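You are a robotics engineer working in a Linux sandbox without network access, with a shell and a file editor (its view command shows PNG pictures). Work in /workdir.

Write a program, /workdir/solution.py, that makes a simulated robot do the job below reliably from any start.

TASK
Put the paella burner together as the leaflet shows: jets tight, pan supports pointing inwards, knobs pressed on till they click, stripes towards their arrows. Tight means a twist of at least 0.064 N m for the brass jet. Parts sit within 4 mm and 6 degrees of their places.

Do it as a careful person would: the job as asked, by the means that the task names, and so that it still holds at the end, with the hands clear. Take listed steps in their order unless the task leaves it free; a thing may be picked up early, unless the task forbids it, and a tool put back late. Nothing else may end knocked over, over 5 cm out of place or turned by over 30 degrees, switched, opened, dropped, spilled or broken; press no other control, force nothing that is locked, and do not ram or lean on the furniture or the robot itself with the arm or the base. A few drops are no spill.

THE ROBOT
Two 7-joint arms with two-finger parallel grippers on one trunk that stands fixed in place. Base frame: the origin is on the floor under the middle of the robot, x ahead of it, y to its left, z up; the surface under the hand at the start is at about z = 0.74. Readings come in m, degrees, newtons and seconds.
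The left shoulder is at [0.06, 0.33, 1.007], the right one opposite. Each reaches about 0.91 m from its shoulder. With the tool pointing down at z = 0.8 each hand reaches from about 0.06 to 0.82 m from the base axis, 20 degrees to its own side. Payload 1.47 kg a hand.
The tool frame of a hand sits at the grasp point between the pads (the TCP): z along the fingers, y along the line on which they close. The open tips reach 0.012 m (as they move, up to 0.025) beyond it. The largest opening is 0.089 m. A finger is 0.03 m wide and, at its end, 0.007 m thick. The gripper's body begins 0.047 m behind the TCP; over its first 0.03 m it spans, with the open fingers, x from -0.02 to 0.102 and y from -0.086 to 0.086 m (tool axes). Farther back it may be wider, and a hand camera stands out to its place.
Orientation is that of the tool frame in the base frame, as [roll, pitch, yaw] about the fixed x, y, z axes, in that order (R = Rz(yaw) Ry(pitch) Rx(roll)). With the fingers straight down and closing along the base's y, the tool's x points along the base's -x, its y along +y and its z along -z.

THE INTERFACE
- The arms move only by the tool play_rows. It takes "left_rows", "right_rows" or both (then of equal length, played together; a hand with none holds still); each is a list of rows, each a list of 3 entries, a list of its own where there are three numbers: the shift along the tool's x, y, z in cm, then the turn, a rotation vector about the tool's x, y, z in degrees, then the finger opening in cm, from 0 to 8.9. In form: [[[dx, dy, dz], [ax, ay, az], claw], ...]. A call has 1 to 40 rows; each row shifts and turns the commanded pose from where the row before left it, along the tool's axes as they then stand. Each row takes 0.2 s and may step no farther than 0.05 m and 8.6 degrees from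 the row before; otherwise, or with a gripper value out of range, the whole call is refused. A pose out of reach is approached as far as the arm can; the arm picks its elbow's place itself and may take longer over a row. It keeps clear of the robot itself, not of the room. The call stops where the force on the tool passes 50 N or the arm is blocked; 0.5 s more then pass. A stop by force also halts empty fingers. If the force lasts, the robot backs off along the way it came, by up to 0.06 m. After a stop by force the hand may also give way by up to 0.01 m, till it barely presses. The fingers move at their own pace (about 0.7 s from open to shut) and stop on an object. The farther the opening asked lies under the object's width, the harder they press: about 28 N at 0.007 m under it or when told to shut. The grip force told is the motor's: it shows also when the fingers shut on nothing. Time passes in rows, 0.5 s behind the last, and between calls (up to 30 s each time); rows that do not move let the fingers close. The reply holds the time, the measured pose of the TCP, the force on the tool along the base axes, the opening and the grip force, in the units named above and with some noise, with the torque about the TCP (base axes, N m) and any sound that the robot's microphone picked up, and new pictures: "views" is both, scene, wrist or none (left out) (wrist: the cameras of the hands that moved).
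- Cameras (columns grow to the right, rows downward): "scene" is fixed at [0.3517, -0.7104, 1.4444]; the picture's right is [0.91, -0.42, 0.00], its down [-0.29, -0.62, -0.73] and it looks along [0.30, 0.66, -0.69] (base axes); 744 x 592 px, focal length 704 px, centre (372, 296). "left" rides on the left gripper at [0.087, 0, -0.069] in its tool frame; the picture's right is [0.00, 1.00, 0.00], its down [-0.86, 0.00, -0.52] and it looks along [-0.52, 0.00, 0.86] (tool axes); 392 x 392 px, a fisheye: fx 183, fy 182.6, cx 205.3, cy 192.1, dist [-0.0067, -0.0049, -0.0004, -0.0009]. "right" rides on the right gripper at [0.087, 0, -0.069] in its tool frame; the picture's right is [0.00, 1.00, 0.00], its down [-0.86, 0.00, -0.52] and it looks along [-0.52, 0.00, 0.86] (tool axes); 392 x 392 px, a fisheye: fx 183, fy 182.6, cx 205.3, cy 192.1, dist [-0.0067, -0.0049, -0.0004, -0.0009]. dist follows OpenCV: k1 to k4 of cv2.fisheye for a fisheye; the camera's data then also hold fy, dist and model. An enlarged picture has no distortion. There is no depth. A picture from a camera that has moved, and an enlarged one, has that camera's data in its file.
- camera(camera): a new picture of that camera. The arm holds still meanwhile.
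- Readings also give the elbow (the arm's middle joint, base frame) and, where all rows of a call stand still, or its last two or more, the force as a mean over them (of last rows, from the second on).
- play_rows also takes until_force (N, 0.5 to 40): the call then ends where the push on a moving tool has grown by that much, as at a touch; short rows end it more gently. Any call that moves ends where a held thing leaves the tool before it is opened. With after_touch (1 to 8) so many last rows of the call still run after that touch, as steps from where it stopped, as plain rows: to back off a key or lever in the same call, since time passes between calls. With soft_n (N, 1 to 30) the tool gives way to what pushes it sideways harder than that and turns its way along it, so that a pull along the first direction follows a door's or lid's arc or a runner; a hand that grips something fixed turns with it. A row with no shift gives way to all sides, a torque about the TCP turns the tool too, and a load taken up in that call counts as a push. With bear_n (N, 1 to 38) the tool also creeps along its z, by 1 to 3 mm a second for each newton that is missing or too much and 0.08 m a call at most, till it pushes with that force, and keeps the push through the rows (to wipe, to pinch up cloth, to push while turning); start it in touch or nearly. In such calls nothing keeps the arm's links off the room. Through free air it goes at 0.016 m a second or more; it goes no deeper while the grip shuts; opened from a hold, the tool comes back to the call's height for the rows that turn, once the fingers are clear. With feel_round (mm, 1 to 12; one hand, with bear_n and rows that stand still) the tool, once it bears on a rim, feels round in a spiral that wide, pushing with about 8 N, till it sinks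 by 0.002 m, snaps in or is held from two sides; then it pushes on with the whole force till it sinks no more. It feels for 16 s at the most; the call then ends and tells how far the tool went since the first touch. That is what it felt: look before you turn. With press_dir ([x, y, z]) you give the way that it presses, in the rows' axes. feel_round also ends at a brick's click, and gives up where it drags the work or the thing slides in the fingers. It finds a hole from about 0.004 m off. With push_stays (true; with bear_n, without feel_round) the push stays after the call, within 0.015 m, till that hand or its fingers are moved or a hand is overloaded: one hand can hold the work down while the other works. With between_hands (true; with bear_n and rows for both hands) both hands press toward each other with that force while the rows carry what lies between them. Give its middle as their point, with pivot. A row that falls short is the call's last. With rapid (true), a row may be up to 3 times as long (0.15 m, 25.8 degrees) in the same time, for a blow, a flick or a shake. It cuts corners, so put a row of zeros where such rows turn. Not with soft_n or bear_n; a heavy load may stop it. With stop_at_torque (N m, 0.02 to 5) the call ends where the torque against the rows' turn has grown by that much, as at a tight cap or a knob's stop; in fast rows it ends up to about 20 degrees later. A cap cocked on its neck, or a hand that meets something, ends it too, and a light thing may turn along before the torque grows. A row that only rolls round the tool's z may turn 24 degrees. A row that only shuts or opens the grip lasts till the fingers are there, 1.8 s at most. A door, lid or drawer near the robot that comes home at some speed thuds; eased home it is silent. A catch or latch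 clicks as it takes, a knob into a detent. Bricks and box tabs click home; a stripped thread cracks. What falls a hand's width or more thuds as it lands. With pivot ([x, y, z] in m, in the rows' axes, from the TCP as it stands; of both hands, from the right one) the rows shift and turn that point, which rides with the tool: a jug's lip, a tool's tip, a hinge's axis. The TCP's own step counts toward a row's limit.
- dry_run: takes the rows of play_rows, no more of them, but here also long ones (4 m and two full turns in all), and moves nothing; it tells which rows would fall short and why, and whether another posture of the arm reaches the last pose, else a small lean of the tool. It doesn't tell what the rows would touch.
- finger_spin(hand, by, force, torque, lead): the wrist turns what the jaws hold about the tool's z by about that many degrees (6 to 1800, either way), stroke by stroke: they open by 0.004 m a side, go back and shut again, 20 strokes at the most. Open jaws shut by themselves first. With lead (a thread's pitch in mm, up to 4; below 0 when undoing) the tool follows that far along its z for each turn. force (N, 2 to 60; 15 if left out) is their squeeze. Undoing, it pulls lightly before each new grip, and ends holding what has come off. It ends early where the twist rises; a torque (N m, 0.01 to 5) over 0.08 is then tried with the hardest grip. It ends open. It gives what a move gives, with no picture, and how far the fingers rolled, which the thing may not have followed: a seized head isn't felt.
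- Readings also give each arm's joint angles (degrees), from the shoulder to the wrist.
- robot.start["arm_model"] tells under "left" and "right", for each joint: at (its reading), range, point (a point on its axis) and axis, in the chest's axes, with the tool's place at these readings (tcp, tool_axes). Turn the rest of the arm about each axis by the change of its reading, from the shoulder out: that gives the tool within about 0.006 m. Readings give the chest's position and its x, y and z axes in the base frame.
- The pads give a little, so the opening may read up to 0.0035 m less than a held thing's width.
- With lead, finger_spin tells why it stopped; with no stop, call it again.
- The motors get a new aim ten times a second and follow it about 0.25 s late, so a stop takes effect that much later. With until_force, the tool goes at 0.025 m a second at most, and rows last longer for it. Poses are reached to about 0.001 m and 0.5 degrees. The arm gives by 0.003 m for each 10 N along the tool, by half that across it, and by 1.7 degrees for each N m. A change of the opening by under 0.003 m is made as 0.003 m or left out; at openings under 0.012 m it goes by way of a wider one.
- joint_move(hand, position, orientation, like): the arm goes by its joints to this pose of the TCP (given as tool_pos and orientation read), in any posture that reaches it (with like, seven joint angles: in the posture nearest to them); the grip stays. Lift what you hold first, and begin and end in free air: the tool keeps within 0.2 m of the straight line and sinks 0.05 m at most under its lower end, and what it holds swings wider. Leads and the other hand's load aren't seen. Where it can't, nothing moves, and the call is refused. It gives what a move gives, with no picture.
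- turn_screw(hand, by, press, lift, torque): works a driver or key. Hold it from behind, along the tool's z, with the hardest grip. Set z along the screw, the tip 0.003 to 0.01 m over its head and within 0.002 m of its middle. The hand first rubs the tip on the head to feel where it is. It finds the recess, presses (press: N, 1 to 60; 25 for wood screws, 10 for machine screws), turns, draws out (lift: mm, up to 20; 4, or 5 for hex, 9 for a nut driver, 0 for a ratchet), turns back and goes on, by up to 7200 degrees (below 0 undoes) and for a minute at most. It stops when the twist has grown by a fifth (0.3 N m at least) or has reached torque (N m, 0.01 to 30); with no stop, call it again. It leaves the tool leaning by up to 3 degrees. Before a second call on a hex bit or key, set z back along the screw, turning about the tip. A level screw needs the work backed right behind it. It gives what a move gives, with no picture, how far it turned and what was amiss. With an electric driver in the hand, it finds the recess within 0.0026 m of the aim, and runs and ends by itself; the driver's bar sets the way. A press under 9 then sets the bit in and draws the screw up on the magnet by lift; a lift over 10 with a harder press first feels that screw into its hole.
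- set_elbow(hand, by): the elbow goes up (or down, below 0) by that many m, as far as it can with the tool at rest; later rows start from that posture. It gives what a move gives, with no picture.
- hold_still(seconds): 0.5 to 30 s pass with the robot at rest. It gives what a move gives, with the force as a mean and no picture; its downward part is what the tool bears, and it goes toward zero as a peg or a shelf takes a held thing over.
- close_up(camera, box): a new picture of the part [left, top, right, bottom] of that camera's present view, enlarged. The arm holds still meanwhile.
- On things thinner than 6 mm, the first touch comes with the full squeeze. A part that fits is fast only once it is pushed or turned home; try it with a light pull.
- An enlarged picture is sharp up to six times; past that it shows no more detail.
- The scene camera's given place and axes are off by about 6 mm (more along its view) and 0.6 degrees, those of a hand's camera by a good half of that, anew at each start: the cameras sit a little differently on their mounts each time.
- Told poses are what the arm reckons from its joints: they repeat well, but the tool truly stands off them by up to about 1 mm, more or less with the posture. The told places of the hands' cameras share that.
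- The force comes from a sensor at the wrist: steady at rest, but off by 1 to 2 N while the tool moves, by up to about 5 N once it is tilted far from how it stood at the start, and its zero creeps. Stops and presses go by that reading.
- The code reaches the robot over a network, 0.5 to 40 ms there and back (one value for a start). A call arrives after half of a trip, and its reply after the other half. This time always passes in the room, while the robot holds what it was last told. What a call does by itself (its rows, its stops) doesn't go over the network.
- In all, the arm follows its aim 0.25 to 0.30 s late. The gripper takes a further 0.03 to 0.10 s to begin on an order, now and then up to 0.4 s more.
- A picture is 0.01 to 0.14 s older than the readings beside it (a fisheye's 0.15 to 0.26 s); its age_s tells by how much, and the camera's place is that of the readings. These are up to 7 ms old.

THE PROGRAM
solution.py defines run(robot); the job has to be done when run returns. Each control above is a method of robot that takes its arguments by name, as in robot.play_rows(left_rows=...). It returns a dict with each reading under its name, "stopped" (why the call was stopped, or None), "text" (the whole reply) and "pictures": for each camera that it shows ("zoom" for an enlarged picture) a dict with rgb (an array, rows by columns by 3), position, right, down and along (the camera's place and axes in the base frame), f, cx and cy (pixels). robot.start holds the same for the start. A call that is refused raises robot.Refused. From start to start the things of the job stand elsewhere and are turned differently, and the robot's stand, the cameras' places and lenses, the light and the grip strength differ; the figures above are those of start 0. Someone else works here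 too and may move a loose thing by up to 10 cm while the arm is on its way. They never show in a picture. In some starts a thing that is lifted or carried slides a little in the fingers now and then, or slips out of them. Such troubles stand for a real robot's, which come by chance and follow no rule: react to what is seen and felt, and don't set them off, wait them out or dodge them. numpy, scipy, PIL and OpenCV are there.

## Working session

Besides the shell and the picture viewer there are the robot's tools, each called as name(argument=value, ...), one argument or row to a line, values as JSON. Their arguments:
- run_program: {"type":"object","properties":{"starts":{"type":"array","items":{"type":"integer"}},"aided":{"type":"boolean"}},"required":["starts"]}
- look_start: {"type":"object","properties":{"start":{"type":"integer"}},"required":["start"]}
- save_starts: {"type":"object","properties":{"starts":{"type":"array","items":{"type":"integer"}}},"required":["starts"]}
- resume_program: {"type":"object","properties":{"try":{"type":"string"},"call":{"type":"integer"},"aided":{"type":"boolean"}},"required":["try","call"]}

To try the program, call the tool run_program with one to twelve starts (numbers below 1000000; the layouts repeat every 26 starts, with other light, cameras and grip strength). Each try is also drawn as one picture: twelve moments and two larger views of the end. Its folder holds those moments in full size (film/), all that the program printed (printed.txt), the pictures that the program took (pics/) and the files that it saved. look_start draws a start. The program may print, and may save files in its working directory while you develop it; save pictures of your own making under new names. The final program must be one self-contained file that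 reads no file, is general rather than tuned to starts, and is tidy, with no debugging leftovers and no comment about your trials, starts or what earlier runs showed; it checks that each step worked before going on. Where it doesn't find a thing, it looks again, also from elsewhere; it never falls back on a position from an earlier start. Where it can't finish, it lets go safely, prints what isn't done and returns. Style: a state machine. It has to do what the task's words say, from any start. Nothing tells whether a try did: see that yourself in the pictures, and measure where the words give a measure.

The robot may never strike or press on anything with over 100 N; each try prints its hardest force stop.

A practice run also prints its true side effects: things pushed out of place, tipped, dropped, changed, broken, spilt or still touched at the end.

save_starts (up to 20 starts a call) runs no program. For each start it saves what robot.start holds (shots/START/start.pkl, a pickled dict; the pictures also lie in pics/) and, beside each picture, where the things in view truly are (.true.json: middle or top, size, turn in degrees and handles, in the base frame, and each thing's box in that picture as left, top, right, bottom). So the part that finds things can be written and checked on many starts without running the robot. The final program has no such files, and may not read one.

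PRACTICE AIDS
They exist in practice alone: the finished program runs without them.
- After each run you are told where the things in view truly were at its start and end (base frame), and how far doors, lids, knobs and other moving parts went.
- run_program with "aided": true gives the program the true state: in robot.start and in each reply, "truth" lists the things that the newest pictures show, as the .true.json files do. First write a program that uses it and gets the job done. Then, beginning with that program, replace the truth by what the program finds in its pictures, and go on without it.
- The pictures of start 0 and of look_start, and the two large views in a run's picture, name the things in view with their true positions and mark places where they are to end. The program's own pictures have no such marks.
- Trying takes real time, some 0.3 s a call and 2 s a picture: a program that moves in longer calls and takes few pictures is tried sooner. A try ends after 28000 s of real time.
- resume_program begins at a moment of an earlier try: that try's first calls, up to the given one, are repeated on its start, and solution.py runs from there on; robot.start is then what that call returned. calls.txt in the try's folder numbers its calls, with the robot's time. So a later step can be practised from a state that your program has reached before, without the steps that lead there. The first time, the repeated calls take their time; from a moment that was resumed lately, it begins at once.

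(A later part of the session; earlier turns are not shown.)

```bash
cd /workdir && ls && cat src/a_geometry.py src/b_shapes.py
```

```text
dims.py
lg.py
mont.py
pics
runs
shots
show.sh
solution.py
src
start0
truth.py
v
import functools

import cv2
import numpy as np
from scipy import ndimage
from scipy.spatial import ConvexHull
from scipy.spatial.transform import Rotation

# ----------------------------------------------------------------------------------------------
# Geometry. Lengths are in millimetres, angles in degrees, poses are 4 x 4 matrices.
# ----------------------------------------------------------------------------------------------

EX, EY, EZ = np.eye(3)


def unit(v):
    v = np.asarray(v, float)
    return v / np.maximum(np.linalg.norm(v, axis=-1, keepdims=True), 1e-12)


def wrap(angle):
    return (angle + 180.0) % 360.0 - 180.0


def heading(v):
    return float(np.degrees(np.arctan2(v[1], v[0])))


def toward(angle):
    return np.array([np.cos(np.radians(angle)), np.sin(np.radians(angle)), 0.0])


def angle_between(a, b):
    return float(np.degrees(np.arccos(np.clip(unit(a) @ unit(b), -1.0, 1.0))))


def rotation(vector):
    return cv2.Rodrigues(np.radians(np.asarray(vector, float)))[0]


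def rotation_vector(matrix):
    return Rotation.from_matrix(matrix).as_rotvec(degrees=True)


def pose(position=(0, 0, 0), turn=None):
    result = np.eye(4)
    result[:3, 3] = position
    if turn is not None:
        result[:3, :3] = turn
    return result


def shift(x=0.0, y=0.0, z=0.0):
    return pose((x, y, z))


def spin(axis, angle):
    return pose(turn=rotation(axis * angle))


def inverse(frame):
    return pose(-frame[:3, :3].T @ frame[:3, 3], frame[:3, :3].T)


def apply(frame, points):
    return np.asarray(points, float) @ frame[:3, :3].T + frame[:3, 3]


def swing(a, b):
    """The shortest rotation that takes direction a to direction b."""
    return rotation(unit(np.cross(a, b)) * angle_between(a, b))


def pointing_down(position, head, lean=0.0):
    """A tool pose with the camera towards `head`; a positive lean raises the camera's side."""
    return pose(position) @ spin(EZ, head) @ spin(EY, -lean) @ spin(EX, 180.0)


def split_turn(turn):
    """A tool orientation as a horizontal lean vector and the heading before that lean."""
    lean = swing(-EZ, turn[:, 2])
    return rotation_vector(lean), heading(lean.T @ turn[:, 0])


def join_turn(lean, head):
    return rotation(lean) @ pointing_down((0, 0, 0), head)[:3, :3]


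# ----------------------------------------------------------------------------------------------
# Shapes: unions of convex pieces, with the edges that they show to a camera.
# ----------------------------------------------------------------------------------------------

class Shape:
    """A rigid body in its own frame. It serves to match pictures and to keep clear of things."""

    def __init__(self):
        self.pieces = []        # (planes, centre, radius) of each convex piece
        self.lines = []         # straight edges as pairs of points
        self.lathes = []        # (frame, profile) of round pieces
        self.hoops = []         # (radius, tube radius, height) of bent tubes

    def _piece(self, corners):
        planes = np.unique(ConvexHull(corners).equations.round(5), axis=0)
        centre = (corners.min(0) + corners.max(0)) / 2
        self.pieces.append((planes, centre, np.linalg.norm(corners - centre, axis=1).max()))

    def mark(self, corners, frame=np.eye(4)):
        """A flat, closed outline that has no body."""
        corners = apply(frame, corners)
        self.lines += list(zip(corners, np.roll(corners, -1, 0)))
        return self

    def prism(self, outline, low, high, frame=np.eye(4), edges=True):
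        below, above = (apply(frame, [(x, y, z) for x, y in outline]) for z in (low, high))
        self._piece(np.vstack([below, above]))
        if edges:
            self.mark(below).mark(above).lines.extend(zip(below, above))
        return self

    def box(self, x, y, z, frame=np.eye(4), edges=True):
        return self.prism([(x[0], y[0]), (x[1], y[0]), (x[1], y[1]), (x[0], y[1])], *z, frame, edges)

    def lathe(self, profile, frame=np.eye(4), edges=True, solid=True):
        """A round piece about z, from (radius, height) pairs in rising order."""
        profile = np.array(profile, float)
        around = np.radians(np.arange(0, 360, 360 / (16 if profile[:, 0].max() < 30 else 48)))
        for pair in zip(profile, profile[1:]) if solid else ():
            if pair[1][1] > pair[0][1]:
                self._piece(apply(frame, [(r * np.cos(a), r * np.sin(a), z) for r, z in pair for a in around]))
        if edges:
            self.lathes.append((frame, profile))
        return self

    def hoop(self, radius, tube, height):
        section = [(tube * np.cos(a), tube * np.sin(a)) for a in np.radians(np.arange(0, 360, 45))]
        for a in range(0, 360, 15):
            self._piece(np.array([toward(b) * (radius + r) + EZ * (height + z)
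                                  for b in (a, a + 15) for r, z in section]))
        self.hoops.append((radius, tube, height))
        return self

    def edges(self, eye, spacing):
        """Points and tangents along all edges and outlines as seen from `eye`, hidden or not."""
        lines, points, tangents = list(self.lines), [], []

        def circle(radius):
            count = max(12, int(2 * np.pi * radius / spacing))
            a = np.arange(count) * 2 * np.pi / count
            return np.c_[np.cos(a), np.sin(a), 0 * a], np.c_[-np.sin(a), np.cos(a), 0 * a]

        for frame, profile in self.lathes:
            seen_from = apply(inverse(frame), eye)
            for r, z in profile:
                out, along = circle(r)
                points.append(apply(frame, out * r + EZ * z))
                tangents.append(along @ frame[:3, :3].T)
            for (r0, z0), (r1, z1) in zip(profile, profile[1:]):
                if z1 - z0 > spacing:
                    cosine = (r0 + (r1 - r0) * (seen_from[2] - z0) / (z1 - z0)) / max(np.hypot(*seen_from[:2]), 1e-6)
                    for side in (-1, 1) if abs(cosine) < 1 else ():
                        out = toward(heading(seen_from) + side * np.degrees(np.arccos(cosine)))
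                        lines.append(apply(frame, [out * r0 + EZ * z0, out * r1 + EZ * z1]))
        for radius, tube, height in self.hoops:
            out, along = circle(radius)
            middle = out * radius + EZ * height
            across = unit(np.cross(along, eye - middle))
            points += [middle + tube * across, middle - tube * across]
            tangents += [along, along]
        for a, b in lines:
            length = np.linalg.norm(b - a)
            count = max(1, int(length / spacing))
            steps = (np.arange(count) + 0.5) / count
            inset = min(0.8 / max(length, 1e-6), 0.3)
            points.append(a + np.outer(inset + steps * (1 - 2 * inset), b - a))
            tangents.append(np.tile(unit(b - a), (count, 1)))
        return np.vstack(points), np.vstack(tangents)

    def hides(self, points, eye, swell=-0.25):
        """Which points this shape hides from `eye`, if it were thicker by `swell`."""
        hidden = np.zeros(len(points), bool)
        rays = eye - points
        lengths = (rays ** 2).sum(1)
        for planes, centre, radius in self.pieces:
            closest = np.clip(((centre - points) * rays).sum(1) / lengths, 0, 1)
            miss = np.linalg.norm(points + closest[:, None] * rays - centre, axis=1)
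            near = np.flatnonzero((miss < radius + 2 * max(swell, 0)) & ~hidden)
            if near.size:
                outside = points[near] @ planes[:, :3].T + planes[:, 3] - swell
                slope = rays[near] @ planes[:, :3].T
                crossing = -outside / np.where(np.abs(slope) < 1e-9, 1e-9, slope)
                enter = np.where(slope <= -1e-9, crossing, 0).max(1).clip(0)
                leave = np.where(slope > -1e-9, crossing, 1).min(1).clip(None, 1)
                hidden[near] = enter < leave
        return hidden

    def gap(self, points, limit=30.0):
        """About how near the points come to this shape (below 0 inside it), up to `limit`."""
        low, high = points.min(0), points.max(0)
        for planes, centre, radius in self.pieces:
            if np.linalg.norm(centre - np.clip(centre, low, high)) < radius + max(limit, 0):
                near = points[((points - centre) ** 2).sum(1) < (radius + max(limit, 0)) ** 2]
                if len(near):
                    limit = min(limit, (near @ planes[:, :3].T + planes[:, 3]).max(1).min())
        return limit
```

```bash
cd /workdir && cat src/c_views.py src/d_parts.py
```

```text
# ----------------------------------------------------------------------------------------------
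# Pictures, and fitting shapes to their edges.
# ----------------------------------------------------------------------------------------------

def sample(image, pixels):
    """Bilinear look-up at an array of pixels of any shape; zero outside the picture."""
    flat = np.asarray(pixels, np.float32).reshape(-1, 2)
    padded = np.vstack([flat, np.zeros((-len(flat) % 256, 2), np.float32)]).reshape(-1, 256, 2)
    values = cv2.remap(image, padded, None, cv2.INTER_LINEAR)
    return values.reshape(-1, *image.shape[2:])[:len(flat)].reshape(*pixels.shape[:-1], *image.shape[2:])


class View:
    """One undistorted picture with its camera and the things known to stand in its way."""

    def __init__(self, picture, mount=np.eye(4), blockers=()):
        self.told = pose(1000 * np.asarray(picture["position"]),
                         Rotation.from_matrix(np.c_[picture["right"], picture["down"], picture["along"]]).as_matrix())
        self.frame = self.told @ mount
        self.focal = picture["f"]
        self.centre = np.array([picture["cx"], picture["cy"]]) - 0.5
        self.blockers = list(blockers)
        self.rgb = np.asarray(picture["rgb"], np.float32)
        self.size = np.array(self.rgb.shape[1::-1])
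        tone = np.log(cv2.GaussianBlur(self.rgb, (0, 0), 1.0) + 30.0)
        self.slope_x, self.slope_y = (cv2.Sobel(tone, cv2.CV_32F, *d, ksize=3) / 8 for d in ((1, 0), (0, 1)))
        xx, yy, xy = ((a * b).sum(2) for a, b in ((self.slope_x,) * 2, (self.slope_y,) * 2, (self.slope_x, self.slope_y)))
        self.faint = max(0.02, 2.2 * float(np.sqrt(np.percentile(xx + yy, 35))))
        self.grain = np.dstack([xx - yy, 2 * xy]) / (xx + yy + (2 * self.faint) ** 2)[..., None]

    @property
    def eye(self):
        return self.frame[:3, 3]

    def project(self, points, frame=None):
        local = apply(inverse(self.frame if frame is None else frame), points)
        return local[..., :2] / np.maximum(local[..., 2:], 1.0) * self.focal + self.centre

    def ray(self, pixels):
        flat = (np.asarray(pixels, float) - self.centre) / self.focal
        return np.concatenate([flat, np.ones_like(flat[..., :1])], -1) @ self.frame[:3, :3].T

    def on_level(self, pixels, height):
        rays = self.ray(pixels)
        return self.eye + rays * ((height - self.eye[2]) / np.minimum(rays[..., 2:], -1e-3))

    def scale(self, point):
        """Pixels per millimetre at a point."""
        return self.focal / max(apply(inverse(self.frame), point)[2], 1.0)

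    def shows(self, points, others=(), border=3):
        pixels = self.project(points)
        seen = ((pixels > border) & (pixels < self.size - 1 - border)).all(1)
        for shape, frame in [*self.blockers, *others]:
            back = inverse(frame)
            seen[seen] = ~shape.hides(apply(back, points[seen]), apply(back, self.eye), swell=1.0)
        return seen

    def outline(self, shape, frame, others=(), pixels_apart=5.0):
        """The visible edge points of a shape, in its own frame, and their normals in the picture."""
        eye = apply(inverse(frame), self.eye)
        middle = apply(frame, np.mean([centre for _, centre, _ in shape.pieces], 0))
        points, tangents = shape.edges(eye, pixels_apart / self.scale(middle))
        seen = np.linalg.norm(np.cross(tangents, unit(eye - points)), axis=1) > 0.3
        seen[seen] = self.shows(apply(frame, points[seen]), others)
        seen[seen] = ~shape.hides(points[seen], eye)
        points, tangents = points[seen], tangents[seen]
        along = unit(self.project(apply(frame, points + 0.1 * tangents)) - self.project(apply(frame, points)))
        return points, along[:, ::-1] * (1, -1)

    def find_edges(self, pixels, normals, reach):
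        """For each pixel, the offset along its normal to the likeliest edge, and that edge's weight."""
        offsets = np.arange(-reach - 1, reach + 1.01, 0.5)
        probes = pixels[:, None] + offsets[None, :, None] * normals[:, None]
        dx, dy = sample(self.slope_x, probes), sample(self.slope_y, probes)
        nx, ny = normals[:, 0, None, None], normals[:, 1, None, None]
        across = np.linalg.norm(dx * nx + dy * ny, axis=2)
        lengthwise = np.linalg.norm(dx * ny - dy * nx, axis=2)
        before, here, after = across[:, :-2], across[:, 1:-1], across[:, 2:]
        peaks = (here >= before) & (here > after) & (here > self.faint) & (here > 1.8 * lengthwise[:, 1:-1])
        merit = peaks * np.sqrt(here) * np.exp(-0.7 * (offsets[1:-1] / reach) ** 2)
        best = np.arange(len(pixels)), merit.argmax(1)
        bend = np.minimum(before[best] - 2 * here[best] + after[best], -1e-9)
        found = offsets[1:-1][best[1]] + 0.25 * np.clip((before[best] - after[best]) / bend, -1, 1)
        return found, peaks[best] * here[best] / (here[best] + 2 * self.faint)


def nudged(frame, motion, pivot):
    """A pose after a small shift and turn (six numbers, in the base's axes) about a point."""
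    return pose(pivot + motion[:3], rotation(motion[3:])) @ pose(-pivot) @ frame


def middle_of(shape, frame):
    return apply(frame, np.mean([centre for _, centre, _ in shape.pieces], 0))


def agreement(views, shape, frame, others=(), tolerance=0.5):
    """The share of a shape's visible edges that the pictures bear out, and the number of points tried."""
    hits = []
    for view in views:
        points, normals = view.outline(shape, frame, others)
        if len(points):
            slack = max(1.2, tolerance * view.scale(middle_of(shape, frame)))
            found, weight = view.find_edges(view.project(apply(frame, points)), normals, slack)
            hits += list((weight > 0) & (np.abs(found) <= slack))
    return (float(np.mean(hits)) if len(hits) >= 12 else 0.0), len(hits)


def search(view, shape, frames, span, others=(), step=None):
    """Slide each trial pose over a level square of half-width `span`; (score, pose) pairs, best first."""
    scale = view.scale(middle_of(shape, frames[0]))
    step = step or max(1.5 / scale, span / 12)
    grain = cv2.GaussianBlur(view.grain, (0, 0), max(0.7, 0.6 * step * scale))
    line = np.arange(-span, span + step / 2, step)
    shifts = np.array([(x, y, 0.0) for x in line for y in line])
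    results = []
    for frame in frames:
        points, normals = view.outline(shape, frame, others, pixels_apart=max(3.0, 1.2 * scale))
        if len(points) >= 12:
            keep = slice(None, None, 1 + len(points) // 250)
            points, normals = apply(frame, points[keep]), normals[keep]
            wanted = np.c_[normals[:, 0] ** 2 - normals[:, 1] ** 2, 2 * normals[:, 0] * normals[:, 1]]
            scores = (sample(grain, view.project(points[None] + shifts[:, None])) * wanted).sum((1, 2))
            results.append((scores.max() / (len(points) + 8), pose(shifts[scores.argmax()]) @ frame))
    return sorted(results, key=lambda result: -result[0])


def refine(views, shape, frame, freedom, others=(), reaches=(2.5, 1.5, 0.9, 0.6, 0.5)):
    """Move a pose onto the edges seen. Each row of `freedom` is a motion, as large as is to be expected."""
    freedom, total = np.asarray(freedom, float), np.zeros(len(freedom))
    for reach in reaches:
        pivot = middle_of(shape, frame)
        slopes, misses, weights = [], [], []
        for view in views:
            points, normals = view.outline(shape, frame, others, pixels_apart=4.0)
            if len(points):
                scale = view.scale(pivot)
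                pixels = view.project(apply(frame, points))
                found, weight = view.find_edges(pixels, normals, max(1.5, reach * scale))
                moved = [view.project(apply(nudged(frame, 0.01 * motion, pivot), points)) for motion in freedom]
                slopes.append(np.stack([((m - pixels) * normals).sum(1) * 100 / scale for m in moved], 1))
                misses.append(found / scale)
                weights.append(weight)
        if not slopes:
            break
        step = robust_step(np.vstack(slopes), np.concatenate(misses), np.concatenate(weights), total, reach)
        total += step
        frame = nudged(frame, step @ freedom, pivot)
    return frame


def robust_step(slopes, misses, weights, total, reach):
    """The least-squares step that ignores stray edges and is drawn gently towards the first guess."""
    step = np.zeros(slopes.shape[1])
    for width in np.array([1.0, 0.6, 0.4, 0.3, 0.3]) * reach:
        weight = weights / (1 + ((misses - slopes @ step) / width) ** 2) ** 2
        step = np.linalg.solve(slopes.T @ (slopes * weight[:, None]) + np.eye(len(step)),
                               slopes.T @ (weight * misses) - total)
    return step


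def calibrate(views, guesses, shape, mount):
    """Find where a camera truly sits on its hand, and a fixed shape's pose, from views from several sides."""
    body_freedom = np.diag([5.0, 5.0, 0.3, 0.0, 0.0, 2.0])
    mount_freedom = np.diag([4.0, 4.0, 4.0, 0.5, 0.5, 0.5])
    frame, total, first = guesses[0], np.zeros(12), [view.frame for view in views]

    def remount(motion):
        return mount @ pose(motion[:3], rotation(motion[3:]))

    for round_, reach in enumerate((12.0, 6.0, 2.0, 1.2, 0.8, 0.6, 0.5)):
        slopes, misses, weights = [], [], []
        for view, guess, first_frame in zip(views, guesses, first):
            view.frame = view.told @ mount
            points, normals = view.outline(shape, frame)
            world, scale = apply(frame, points), view.scale(frame[:3, 3])
            pixels = view.project(world)
            if round_ < 2:
                found = ((view.project(apply(guess, points), first_frame) - pixels) * normals).sum(1)
                weight = np.ones(len(found))
            else:
                found, weight = view.find_edges(pixels, normals, max(1.5, reach * scale))
            moved = [view.project(apply(nudged(frame, 0.01 * m, frame[:3, 3]), points)) for m in body_freedom]
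            moved += [view.project(world, view.told @ remount(0.01 * m)) for m in mount_freedom]
            slopes.append(np.stack([((m - pixels) * normals).sum(1) * 100 / scale for m in moved], 1))
            misses.append(found / scale)
            weights.append(weight)
        step = robust_step(np.vstack(slopes), np.concatenate(misses), np.concatenate(weights), total, reach)
        total += step
        frame, mount = nudged(frame, step[:6] @ body_freedom, frame[:3, 3]), remount(step[6:] @ mount_freedom)
    for view in views:
        view.frame = view.told @ mount
    return frame, mount


# ----------------------------------------------------------------------------------------------
# The burner kit. The stand's origin is on the table under the dish's middle, its x axis points
# away from the valve block. A part's origin is on its underside, its z axis is up when fitted.
# ----------------------------------------------------------------------------------------------

TABLE_LEVEL = 740.0
BOARD_THICKNESS = 10.0
DISH_FLOOR, STUD_TOP, BLOCK_TOP, SPINDLE_TOP, SOCKET_TOP, RING_BED = 20.0, 31.0, 37.0, 45.5, 44.0, 44.0
RING_RADIUS = {"small ring": 45.0, "large ring": 92.0}
STUDS = [shift(-45.0, 0, DISH_FLOOR), shift(-92.0, 0, DISH_FLOOR)]
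SPINDLES = [shift(-153.0, y, BLOCK_TOP) for y in (32.0, -32.0)]
SOCKETS = [spin(EZ, angle) @ shift(117.0, 0, DISH_FLOOR) for angle in (45, -45, 135, -135)]


def stand_shape():
    shape = Shape().lathe([(134.6, 8), (134.6, DISH_FLOOR)], edges=False)
    shape.lathe([(134.6, 26.5)], solid=False).lathe([(131.7, DISH_FLOOR), (131.7, 26.7)], solid=False)
    for a in range(0, 360, 15):
        shape.prism([toward(b)[:2] * r for b in (a, a + 15) for r in (133, 134.6)], 8, 26.5, edges=False)
    shape.box((-180.8, -125.1), (-59.8, 59.8), (0, BLOCK_TOP), edges=False)
    shape.mark([(-180.8, -59.8, 37), (-125.1, -59.8, 37), (-125.1, 59.8, 37), (-180.8, 59.8, 37)])
    shape.box((-159, -147), (-90, -59), (16, 30), edges=False)
    for stud in STUDS:
        shape.lathe([(2.9, 0), (2.9, 9.2), (2.1, STUD_TOP - DISH_FLOOR)], stud)
    for spindle in SPINDLES:
        shape.lathe([(2.7, 0), (2.7, SPINDLE_TOP - BLOCK_TOP)], spindle)
        shape.mark([(17.5, 0, 0.2), (26.4, -4.3, 0.2), (26.4, 4.3, 0.2)], spindle)
    for socket in SOCKETS:
        shape.box((-12.2, 12.2), (-9.2, 9.2), (0, 24), socket)
        shape.mark([(-8.3, -5.2, 24), (8.3, -5.2, 24), (8.3, 5.2, 24), (-8.3, 5.2, 24)], socket)
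    for radius, angle in ((45, 50), (45, -50), (92, 75), (92, -75)):
        saddle = spin(EZ, angle) @ shift(x=radius)
        shape.box((-15.8, 15.8), (-4.6, 4.6), (DISH_FLOOR, 43.5), saddle)
        for s in (1, -1):
            shape.prism([(s * 11.2, 43.5), (s * 15.8, 43.5), (s * 15.8, 57), (s * 11.2, 52.3)], -4.6, 4.6,
                        saddle @ spin(EX, 90))
    return shape


def ring_shape(radius):
    """The brass block lies towards -x, with its hole underneath."""
    return Shape().hoop(radius, 9.0, 9.0).box((-radius - 11.8, -radius + 11.8), (-19, 19), (0, 22))


def collar_shape():
    shape = Shape().lathe([(12, 0), (12, 24)])
    return shape.lathe([(8.7, 0)], solid=False).lathe([(8.7, 24)], solid=False)


def knob_shape():
    """The stripe lies towards +x."""
    shape = Shape().lathe([(15, 0), (15, 9)]).box((-14, 14), (-4.8, 4.8), (9, 24))
    return shape.mark([(1.8, -1.65, 24.1), (13.7, -1.65, 24.1), (13.7, 1.65, 24.1), (1.8, 1.65, 24.1)])


def support_shape():
    """The arm points towards -x."""
    shape = Shape().box((-7.7, 7.7), (-4.7, 4.7), (0, 76))
    return shape.prism([(-7.7, 56), (-7.7, 75.7), (-55.5, 75), (-55.5, 65.5)], -4.7, 4.7, spin(EX, 90))


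SHAPES = {
    "stand": stand_shape(),
    "jet": Shape().lathe([(7.8, 0), (7.8, 20), (4.75, 22), (4.75, 32.3), (3.4, 34)]),
    "collar": collar_shape(),
    "small ring": ring_shape(RING_RADIUS["small ring"]),
    "large ring": ring_shape(RING_RADIUS["large ring"]),
    "support": support_shape(),
    "knob": knob_shape(),
    "holder": Shape().box((-12.5, 12.5), (-9.5, 9.5), (0, 30)),
    "board": Shape().box((-160, 160), (-135, 135), (0, BOARD_THICKNESS)),
}


# ----------------------------------------------------------------------------------------------
# The gripper, in the tool frame.
# ----------------------------------------------------------------------------------------------

CAMERA_PLACE = np.array([87.0, 0.0, -69.0])
PAD_HALF_WIDTH = 15.5


def tip_length(opening):
    """How far the finger tips reach beyond the grasp point."""
    return 12.0 + 55.0 * (np.sqrt(1 - ((opening - 18.0) / 110.0) ** 2) - 0.7644)


@functools.lru_cache(maxsize=64)
def gripper_shape(opening, camera=False):
    half, tip = opening / 2, tip_length(opening)
    shape = Shape()
    for s in (1, -1):
        shape.box((-PAD_HALF_WIDTH, PAD_HALF_WIDTH), (s * half, s * (half + 7)), (tip - 38, tip))
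        shape.box((-8, 8), (s * (half + 7), s * (half + 14.5)), (tip - 40, tip - 7))
        link = [(half + 3, tip - 40), (half + 16, tip - 38), (half + 43, tip - 70), (half + 43, tip - 84), (20, -85)]
        shape.prism([(s * y, z) for y, z in link], -11, 11, pose(turn=np.c_[EY, EZ, EX]))
    shape.prism([(-22, -47), (22, -47), (38, -150), (-38, -150)], -52, 52, spin(EX, 90))
    shape.box((-55, -33), (-25, 25), (-120, -80))
    if camera:
        shape.prism([(72, -75), (92, -63), (108, -86), (88, -98)], -13, 13, spin(EX, 90))
    return shape
```

```bash
cd /workdir && cat src/dev2.py truth.py lg.py dims.py show.sh; cat /tmp/e.py; ls runs; ls shots/0 shots/0/pics
```

```text
import pickle
np.set_printoptions(precision=2,suppress=True,linewidth=170)
class Arm:
    def __init__(s,robot,side):
        s.robot=robot;s.side=side;s.claw=89.;s.sign=1 if side=='left' else -1
        s.shoulder=np.array([60,330*s.sign,1007.]);s.read(robot.start)
    def read(s,d):
        if s.side+'_tool_pos' in d:
            s.tool=pose(1000*np.array(d[s.side+'_tool_pos']),Rotation.from_euler('xyz',d[s.side+'_orientation'],degrees=True).as_matrix())
            s.q=np.array(d[s.side+'_joint angles']);s.width=1000*d[s.side+'_width'];s.force=np.array(d[s.side+'_ft_force']);s.torque=np.array(d[s.side+'_torque']);s.reply=d
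        return d
    def wrist(s,T):
        t=T[:3,2];hub=T[:3,3]-247*t;fore=unit(hub-s.shoulder)
        for _ in range(4):
            out=unit(fore-(fore@t)*t);w=hub-76*out-s.shoulder;d=np.linalg.norm(w);u=w/d;up=unit(EZ-u[2]*u)
            b=np.arccos(np.clip((351.1**2+d*d-297.7**2)/(2*351.1*d),-1,1))+np.radians(12.7)
            fore=u*np.cos(b)-up*np.sin(b)
        return d,np.degrees(np.arctan2(np.cross(out,T[:3,0])@-t,out@T[:3,0]))
    def path(s,A,B,step=45.,ang=8.,unwind=True):
        la,ha=split_turn(A[:3,:3]);lb,hb=split_turn(B[:3,:3]);dh=wrap(hb-ha)
        if unwind:
            want=s.wrist(B)[1]-s.sign*s.q[6]+wrap(heading(B[:3,3]-s.shoulder)-heading(A[:3,3]-s.shoulder))
            dh+=360*round((want-dh)/360)
        n=int(np.ceil(max(np.linalg.norm(B[:3,3]-A[:3,3])/step,np.hypot(np.linalg.norm(lb-la),dh)/ang*1.04,1)))
        u=np.arange(1,n+1)/n
        if n>2: u=np.r_[u[:-1],1-.4/n,1-.1/n,1]
        return [pose(A[:3,3]+k*(B[:3,3]-A[:3,3]),join_turn(la+k*(lb-la),ha+k*dh)) for k in u]
    def rows(s,poses):
        out=[];A=s.tool
        for B in poses:
            D=inverse(A)@B;out.append([(D[:3,3]/10).tolist(),rotation_vector(D[:3,:3]).tolist(),s.claw/10]);A=B
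        return out
    def play(s,rows,**k): return s.read(s.robot.play_rows(**{s.side+'_rows':rows},**k))
    def go(s,T,step=45.,ang=8.,claw=None,still=1,say=True,**k):
        if claw is not None:s.claw=claw
        rows=s.rows(s.path(s.tool,T,step,ang)+[T]*still)
        for i in range(0,len(rows),40):
            d=s.play(rows[i:i+40],**k)
            if d['stopped']:break
        if say:s.say('go',T)
        return d
    def fine(s,T):
        for _ in range(3):
            e=inverse(T)@s.tool
            if np.linalg.norm(e[:3,3])<.25 and np.linalg.norm(rotation_vector(e[:3,:3]))<.2:break
            s.go(T,say=False,still=2)
        s.say('fine',T)
    def say(s,tag,T=None):
        d=s.reply
        e='' if T is None else f"err {s.tool[:3,3]-T[:3,3]} {np.linalg.norm(rotation_vector(T[:3,:3].T@s.tool[:3,:3])):.1f}"
        print(f"{d['time']:.1f} {s.side[0]} {tag} p{s.tool[:3,3]} {e} q{np.round(s.q).astype(int)} w{s.width:.1f} g{d[s.side+'_gripper_force']} f{s.force} t{s.torque}",extra(d).replace('the commanded pose now lies on the row\'s line, as far along as the tool got','').replace('the force on the tool changed by as much as was asked','TOUCH'))
    def grip(s,c,**k):
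        s.claw=c;d=s.play([[[0,0,0],[0,0,0],c/10]],**k);s.say(f'grip{c}');return d
    def still(s,n=2,**k): return s.play([[[0,0,0],[0,0,0],s.claw/10]]*n,**k)
    def travel(s,T,z=900,**k):
        if s.tool[2,3]<z-1: s.go(shift(z=z-s.tool[2,3])@s.tool,say=False,still=0)
        s.go(shift(z=max(0,z-T[2,3]))@T,say=T[2,3]>=z,**k)
        if T[2,3]<z: s.go(T)
def extra(d): return ' | '.join(l for l in d['text'].split('\n') if not l.startswith(('time','left_','right_','chest','left joints','right joints')))
LOG=[]
def proj(c,P):
    P=np.atleast_2d(P)/1000-c['position'];x=P@c['right'];y=P@c['down'];z=P@c['along']
    if c.get('model')=='fisheye':
        r=np.hypot(x,y);t=np.arctan2(r,z);k=c['dist'];td=t*(1+k[0]*t**2+k[1]*t**4+k[2]*t**6+k[3]*t**8)
        return np.c_[c['cx']+c['f']*td*x/r,c['cy']+c['fy']*td*y/r]
    return np.c_[c['cx']+c['f']*x/z,c['cy']+c['f']*y/z]
def zoom(a,P,r,tag='',cam=None):
    robot=a.robot;c=dict(robot.start['pictures'].get(cam or a.side) or dict(f=183,fy=182.6,cx=200,cy=195,dist=[0]*4,model='fisheye'))
    if cam is None:
        R=a.tool[:3,:3];c.update(position=apply(a.tool,[87,0,-69])/1000,right=R@[0,1,0],down=R@[-0.856,0,-0.517],along=R@[-0.517,0,0.856])
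    P=np.array(P,float);u=proj(c,np.vstack([P+r*s*c[k] for k in ('right','down') for s in(-1,1)]))
    h,w=(392,392) if cam is None else (592,744)
    b=[max(0,u[:,0].min()),max(0,u[:,1].min()),min(w,u[:,0].max()),min(h,u[:,1].max())]
    d=robot.close_up(camera=cam or a.side,box=[float(round(x)) for x in b])
    z=d['pictures']['zoom'];LOG.append(dict(tag=tag,hand=a.side,tool=a.tool.copy(),w=a.width,q=a.q,pic=z,cam=cam,truth=d.get('truth')))
    return z
def savelog(): pickle.dump(LOG,open('log.pkl','wb'))
def truth(robot,name,near=None,d=None):
    d=d or robot.camera(camera='scene');T=[t for t in d['truth'] if t['name']==name]
    if near is not None: T.sort(key=lambda t:np.linalg.norm(np.array(t['centre'])*1000-near))
    return T
def ctr(t): return 1000*np.array(t['centre'])
def look_from(P,head,dist,elev=60,lean=0):
    """tool pose whose camera sees P at this distance and elevation"""
    T=pointing_down((0,0,0),head,lean);c=P+dist*(toward(head)*np.cos(np.radians(elev))+EZ*np.sin(np.radians(elev)))
    return pose(c-apply(T,[87,0,-69]))@T
import builtins
_f=open('log.txt','w')
def print(*a): builtins.print(*a,file=_f,flush=True)
def view(a,P,r,tag=''):
    return View(zoom(a,P,r,tag),getattr(a,'mount',np.eye(4)),[(gripper_shape(round(a.width)),a.tool.copy())])
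def calib(a,S):
    V=[];G=[];az=heading(S[:3,3]-a.shoulder)
    for dh,z,x in ((-110,140,-80),(0,140,-80),(110,140,-80),(60,100,-110),(-20,150,-20)):
        a.travel(pointing_down(apply(S,[x,0,z]),az+dh),z=0,still=2)
        v=view(a,apply(S,[x-15,0,25]),85,'cal');V.append(v)
        G.append(search(v,SHAPES['stand'],[S@spin(EZ,d) for d in (-1,0,1)],9,step=.75)[0][1])
    a.S,a.mount=calibrate(V,G,SHAPES['stand'],np.eye(4))
    print('cal',a.S[:3,3],heading(a.S[:3,0]),a.mount[:3,3],rotation_vector(a.mount[:3,:3]),[agreement([v],SHAPES['stand'],a.S) for v in V])
def tell(robot,*names):
    d=robot.camera(camera='scene')
    print('   TRUTH',[(t['name'],t['centre'],t['yaw'],t['tilt']) for t in d['truth'] if any(n in t['name'] for n in names)])
def Z(dz): return shift(z=dz)
import json,numpy as np
def things(s):
    th={}
    for c in ('scene','left','right'):
        for t in json.load(open(f'/workdir/shots/{s%26}/pics/000_{c}.true.json'))['things']:
            th[(t['name'],tuple(t['centre']))]=t
    return list(th.values())
import pickle,sys,numpy as np,cv2
def load(run): 
    import glob
    return pickle.load(open(glob.glob(f'runs/{int(run):03d}_*/log.pkl')[0],'rb'))
def sheet(ims,out,cols,labels=None,scale=1):
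    ims=[cv2.resize(i,None,fx=scale,fy=scale,interpolation=cv2.INTER_CUBIC if scale>1 else cv2.INTER_AREA) if scale!=1 else i for i in ims]
    h=max(i.shape[0] for i in ims);w=max(i.shape[1] for i in ims);rows=(len(ims)+cols-1)//cols
    W=np.zeros((h*rows,w*cols,3),np.uint8)
    for k,i in enumerate(ims):
        i=i.copy()
        if i.ndim==2: i=np.dstack([i]*3)
        if labels is not None: cv2.putText(i,str(labels[k]),(3,14),0,0.5,(255,0,255),1)
        W[(k//cols)*h:(k//cols)*h+i.shape[0],(k%cols)*w:(k%cols)*w+i.shape[1]]=i
    cv2.imwrite(out,W[:,:,::-1])
if __name__=='__main__':
    L=load(sys.argv[1]);idx=[int(a) for a in sys.argv[4:]] or range(len(L))
    sheet([L[i]['pic']['rgb'] for i in idx],'v/a.png',int(sys.argv[2]),[f"{i} {L[i]['tag']}" for i in idx],float(sys.argv[3]))
import sys
for f in ('a_geometry','b_shapes','c_views'): exec(open(f'/workdir/src/{f}.py').read())
from lg import *
np.set_printoptions(precision=2,suppress=True,linewidth=170)
def overlay(v,shape,frame,others=(),k=2,o=None):
    o=cv2.resize(v.rgb.astype(np.uint8),None,fx=k,fy=k,interpolation=cv2.INTER_CUBIC) if o is None else o
    p,n=v.outline(shape,frame,others,pixels_apart=4)
    for u in v.project(apply(frame,p)):
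        x,y=np.round((u+.5)*k-.5).astype(int);o[y:y+min(k,2),x:x+min(k,2)]=(0,255,0)
    return o
def fitdims(views,build,D,free,frame,sig,mount,reaches,cal=False,pershift=0):
    """D dims dict; free: keys; sig: pose sigmas(6)"""
    D=dict(D);off=np.zeros((len(views),3))
    for reach in reaches:
        sh=build(D);alt=[build({**D,k:D[k]+1e-3}) for k in free];J=[];r=[];w=[]
        for vi,v in enumerate(views):
            v.frame=pose(off[vi])@v.told@mount;eye=apply(inverse(frame),v.eye);sc=v.scale(middle_of(sh,frame));sp=4.013/sc
            P,T=sh.edges(eye,sp);ok=v.shows(apply(frame,P))&(np.linalg.norm(np.cross(T,unit(eye-P)),axis=1)>.3);ok[ok]=~sh.hides(P[ok],eye)
            if ok.sum()<5:continue
            u=v.project(apply(frame,P[ok]));n=unit(v.project(apply(frame,P[ok]+.1*T[ok]))-u)[:,::-1]*(1,-1)
            f,wt=v.find_edges(u,n,max(1.5,reach*sc));cols=[]
            for a in alt:
                Q=a.edges(eye,sp)[0];cols.append(((v.project(apply(frame,Q[ok]))-u)*n).sum(1)/sc*1e3*3 if len(Q)==len(P) else 0*f)
            for m in np.diag(sig): cols.append(((v.project(apply(nudged(frame,m*.01,frame[:3,3]),P[ok]))-u)*n).sum(1)/sc*100)
            for m in np.diag([3,3,3,.4,.4,.4])*cal: cols.append(((v.project(apply(frame,P[ok]),v.frame@pose(m[:3]*.01,rotation(m[3:]*.01)))-u)*n).sum(1)/sc*100)
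            J.append(np.stack(cols,1));r.append(f/sc);w.append(wt)
        J=np.vstack(J);r=np.concatenate(r);w=np.concatenate(w);st=robust_step(J,r,w,np.zeros(J.shape[1]),reach)
        for k,x in zip(free,st):D[k]+=3*x
        n=len(free);frame=nudged(frame,st[n:n+6]*sig,frame[:3,3]);m=st[n+6:]*[3,3,3,.4,.4,.4]*cal;mount=mount@pose(m[:3],rotation(m[3:]))
    for v in views:v.frame=v.told@mount
    print({k:round(float(x),2) for k,x in D.items()});print('pose',frame[:3,3],rotation_vector(frame[:3,:3]),'mount',mount[:3,3],rotation_vector(mount[:3,:3]),'med res',np.median(np.abs(r[w>0])),(w>0).mean())
    return D,frame,mount
def stand(D):
    globals().update({'_'+k:v for k,v in D.items()});s=Shape()
    s.lathe([(_R,_zb),(_R,_zf)],edges=False).lathe([(_R,_zb),(_R,_zr)],solid=False).lathe([(_Ri,_zf),(_Ri,_zr)],solid=False)
    for a in range(0,360,10): s.prism([toward(b)[:2]*r for b in (a,a+10) for r in (_Ri+.5,_R)],_zb,_zr,edges=False)
    s.box((_bx0,_bx1),(-_by,_by),(_bz0,_bz1))
    for x in (_s1,_s2): s.lathe([(_sr,_zf),(_sr,_sz-_sc),(_sr2,_sz)],shift(x=x))
    for y in (-_py,_py):
        s.lathe([(_pr,_bz1),(_pr,_pz)],shift(_px,y));s.mark([(_a0,y,_bz1),(_a1,y-_aw,_bz1),(_a1,y+_aw,_bz1)])
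    for a in (45,135,225,315):
        F=spin(EZ,a)@shift(x=_kr);s.box((-_ko,_ko),(-_kw,_kw),(_zf,_kz),F).mark([(-_ki,-_kv,_kz),(_ki,-_kv,_kz),(_ki,_kv,_kz),(-_ki,_kv,_kz)],F)
    for r,a in ((_r1,_t1),(_r1,-_t1),(_r2,_t2),(_r2,-_t2)):
        F=spin(EZ,a)@shift(x=r);s.box((-_dl,_dl),(-_dw,_dw),(_zf,_dz),F)
        for g in (1,-1): s.prism([(g*_di,_dz),(g*_dl,_dz),(g*_dl,_dt),(g*_di,_dm)],-_dw,_dw,F@spin(EX,90))
    return s
#!/bin/bash
d=$(ls -d runs/* | tail -1); date; grep -v " go p.*w88" $d/log.txt | sed 's/  */ /g; s/\[ /[/g; s/ \]/]/g' | cut -c1-${1:-330}; tail -1 $d/calls.txt
def run(robot):
    R=Arm(robot,'right');R.claw=0
    S=pose([592.07,-20.83,740.03])@spin(EZ,-2.777);R.mount=pose([-0.39,-1.02,5.4],rotation([-0.23,0.02,-0.17]))
    T=pointing_down((S@STUDS[0])[:3,3]+EZ*(25+6),0);U=Z(20)@T
    try:
        R.go(U,step=2)
        def err(): return np.r_[R.tool[:3,3]-U[:3,3],rotation_vector(R.tool[:3,:3]@U[:3,:3].T)]
        rng=np.random.default_rng(0)
        def hop(m,corr=np.zeros(6),hold=1):
            A=R.tool;B=nudged(A,np.array(m,float),A[:3,3]);C=nudged(A,corr,A[:3,3])
            R.play(R.rows([B]*(1+hold)+[C,C,C]));print('hop',m,corr,'->',err())
        for m in ([6,6,6,0,0,1],[-6,6,6,0,0,-1],[6,-6,6,1,1,1],[-6,-6,6,1,-1,2],[0,0,10,0,0,0],[0,8,10,0,0,0],[0,-8,10,0,0,0],[10,10,10,2,2,2],[-10,-10,10,-2,-2,-2],[10,10,10,2,2,2]): hop(m)
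        for i in range(4): hop([10,10,10,2,2,2],-err())
        R.go(Z(12)@T,step=2,still=2)
        R.play([[[0,0,0],[0,0,0],0]]*5,bear_n=6,feel_round=4);R.say('feel');tell(robot,'jet')
        R.play([[[0,0,0],[0,0,24],0]]*4,bear_n=6);R.say('turn');tell(robot,'jet')
        R.play([[[0,0,0],[0,0,-24],0]]*1,bear_n=6);R.say('turn');tell(robot,'jet')
        for i in range(2):
            R.read(robot.finger_spin(hand='right',by=1800,lead=1.0,torque=0.1));R.say('spin');tell(robot,'jet')
    finally: savelog()
003_start2
004_start2
005_start2
006_start2
007_start25
008_start25
009_start25
010_start25
011_start25
shots/0:
pics
start.pkl

shots/0/pics:
000_left.json
000_left.png
000_left.true.json
000_right.json
000_right.png
000_right.true.json
000_scene.json
000_scene.png
000_scene.true.json
```

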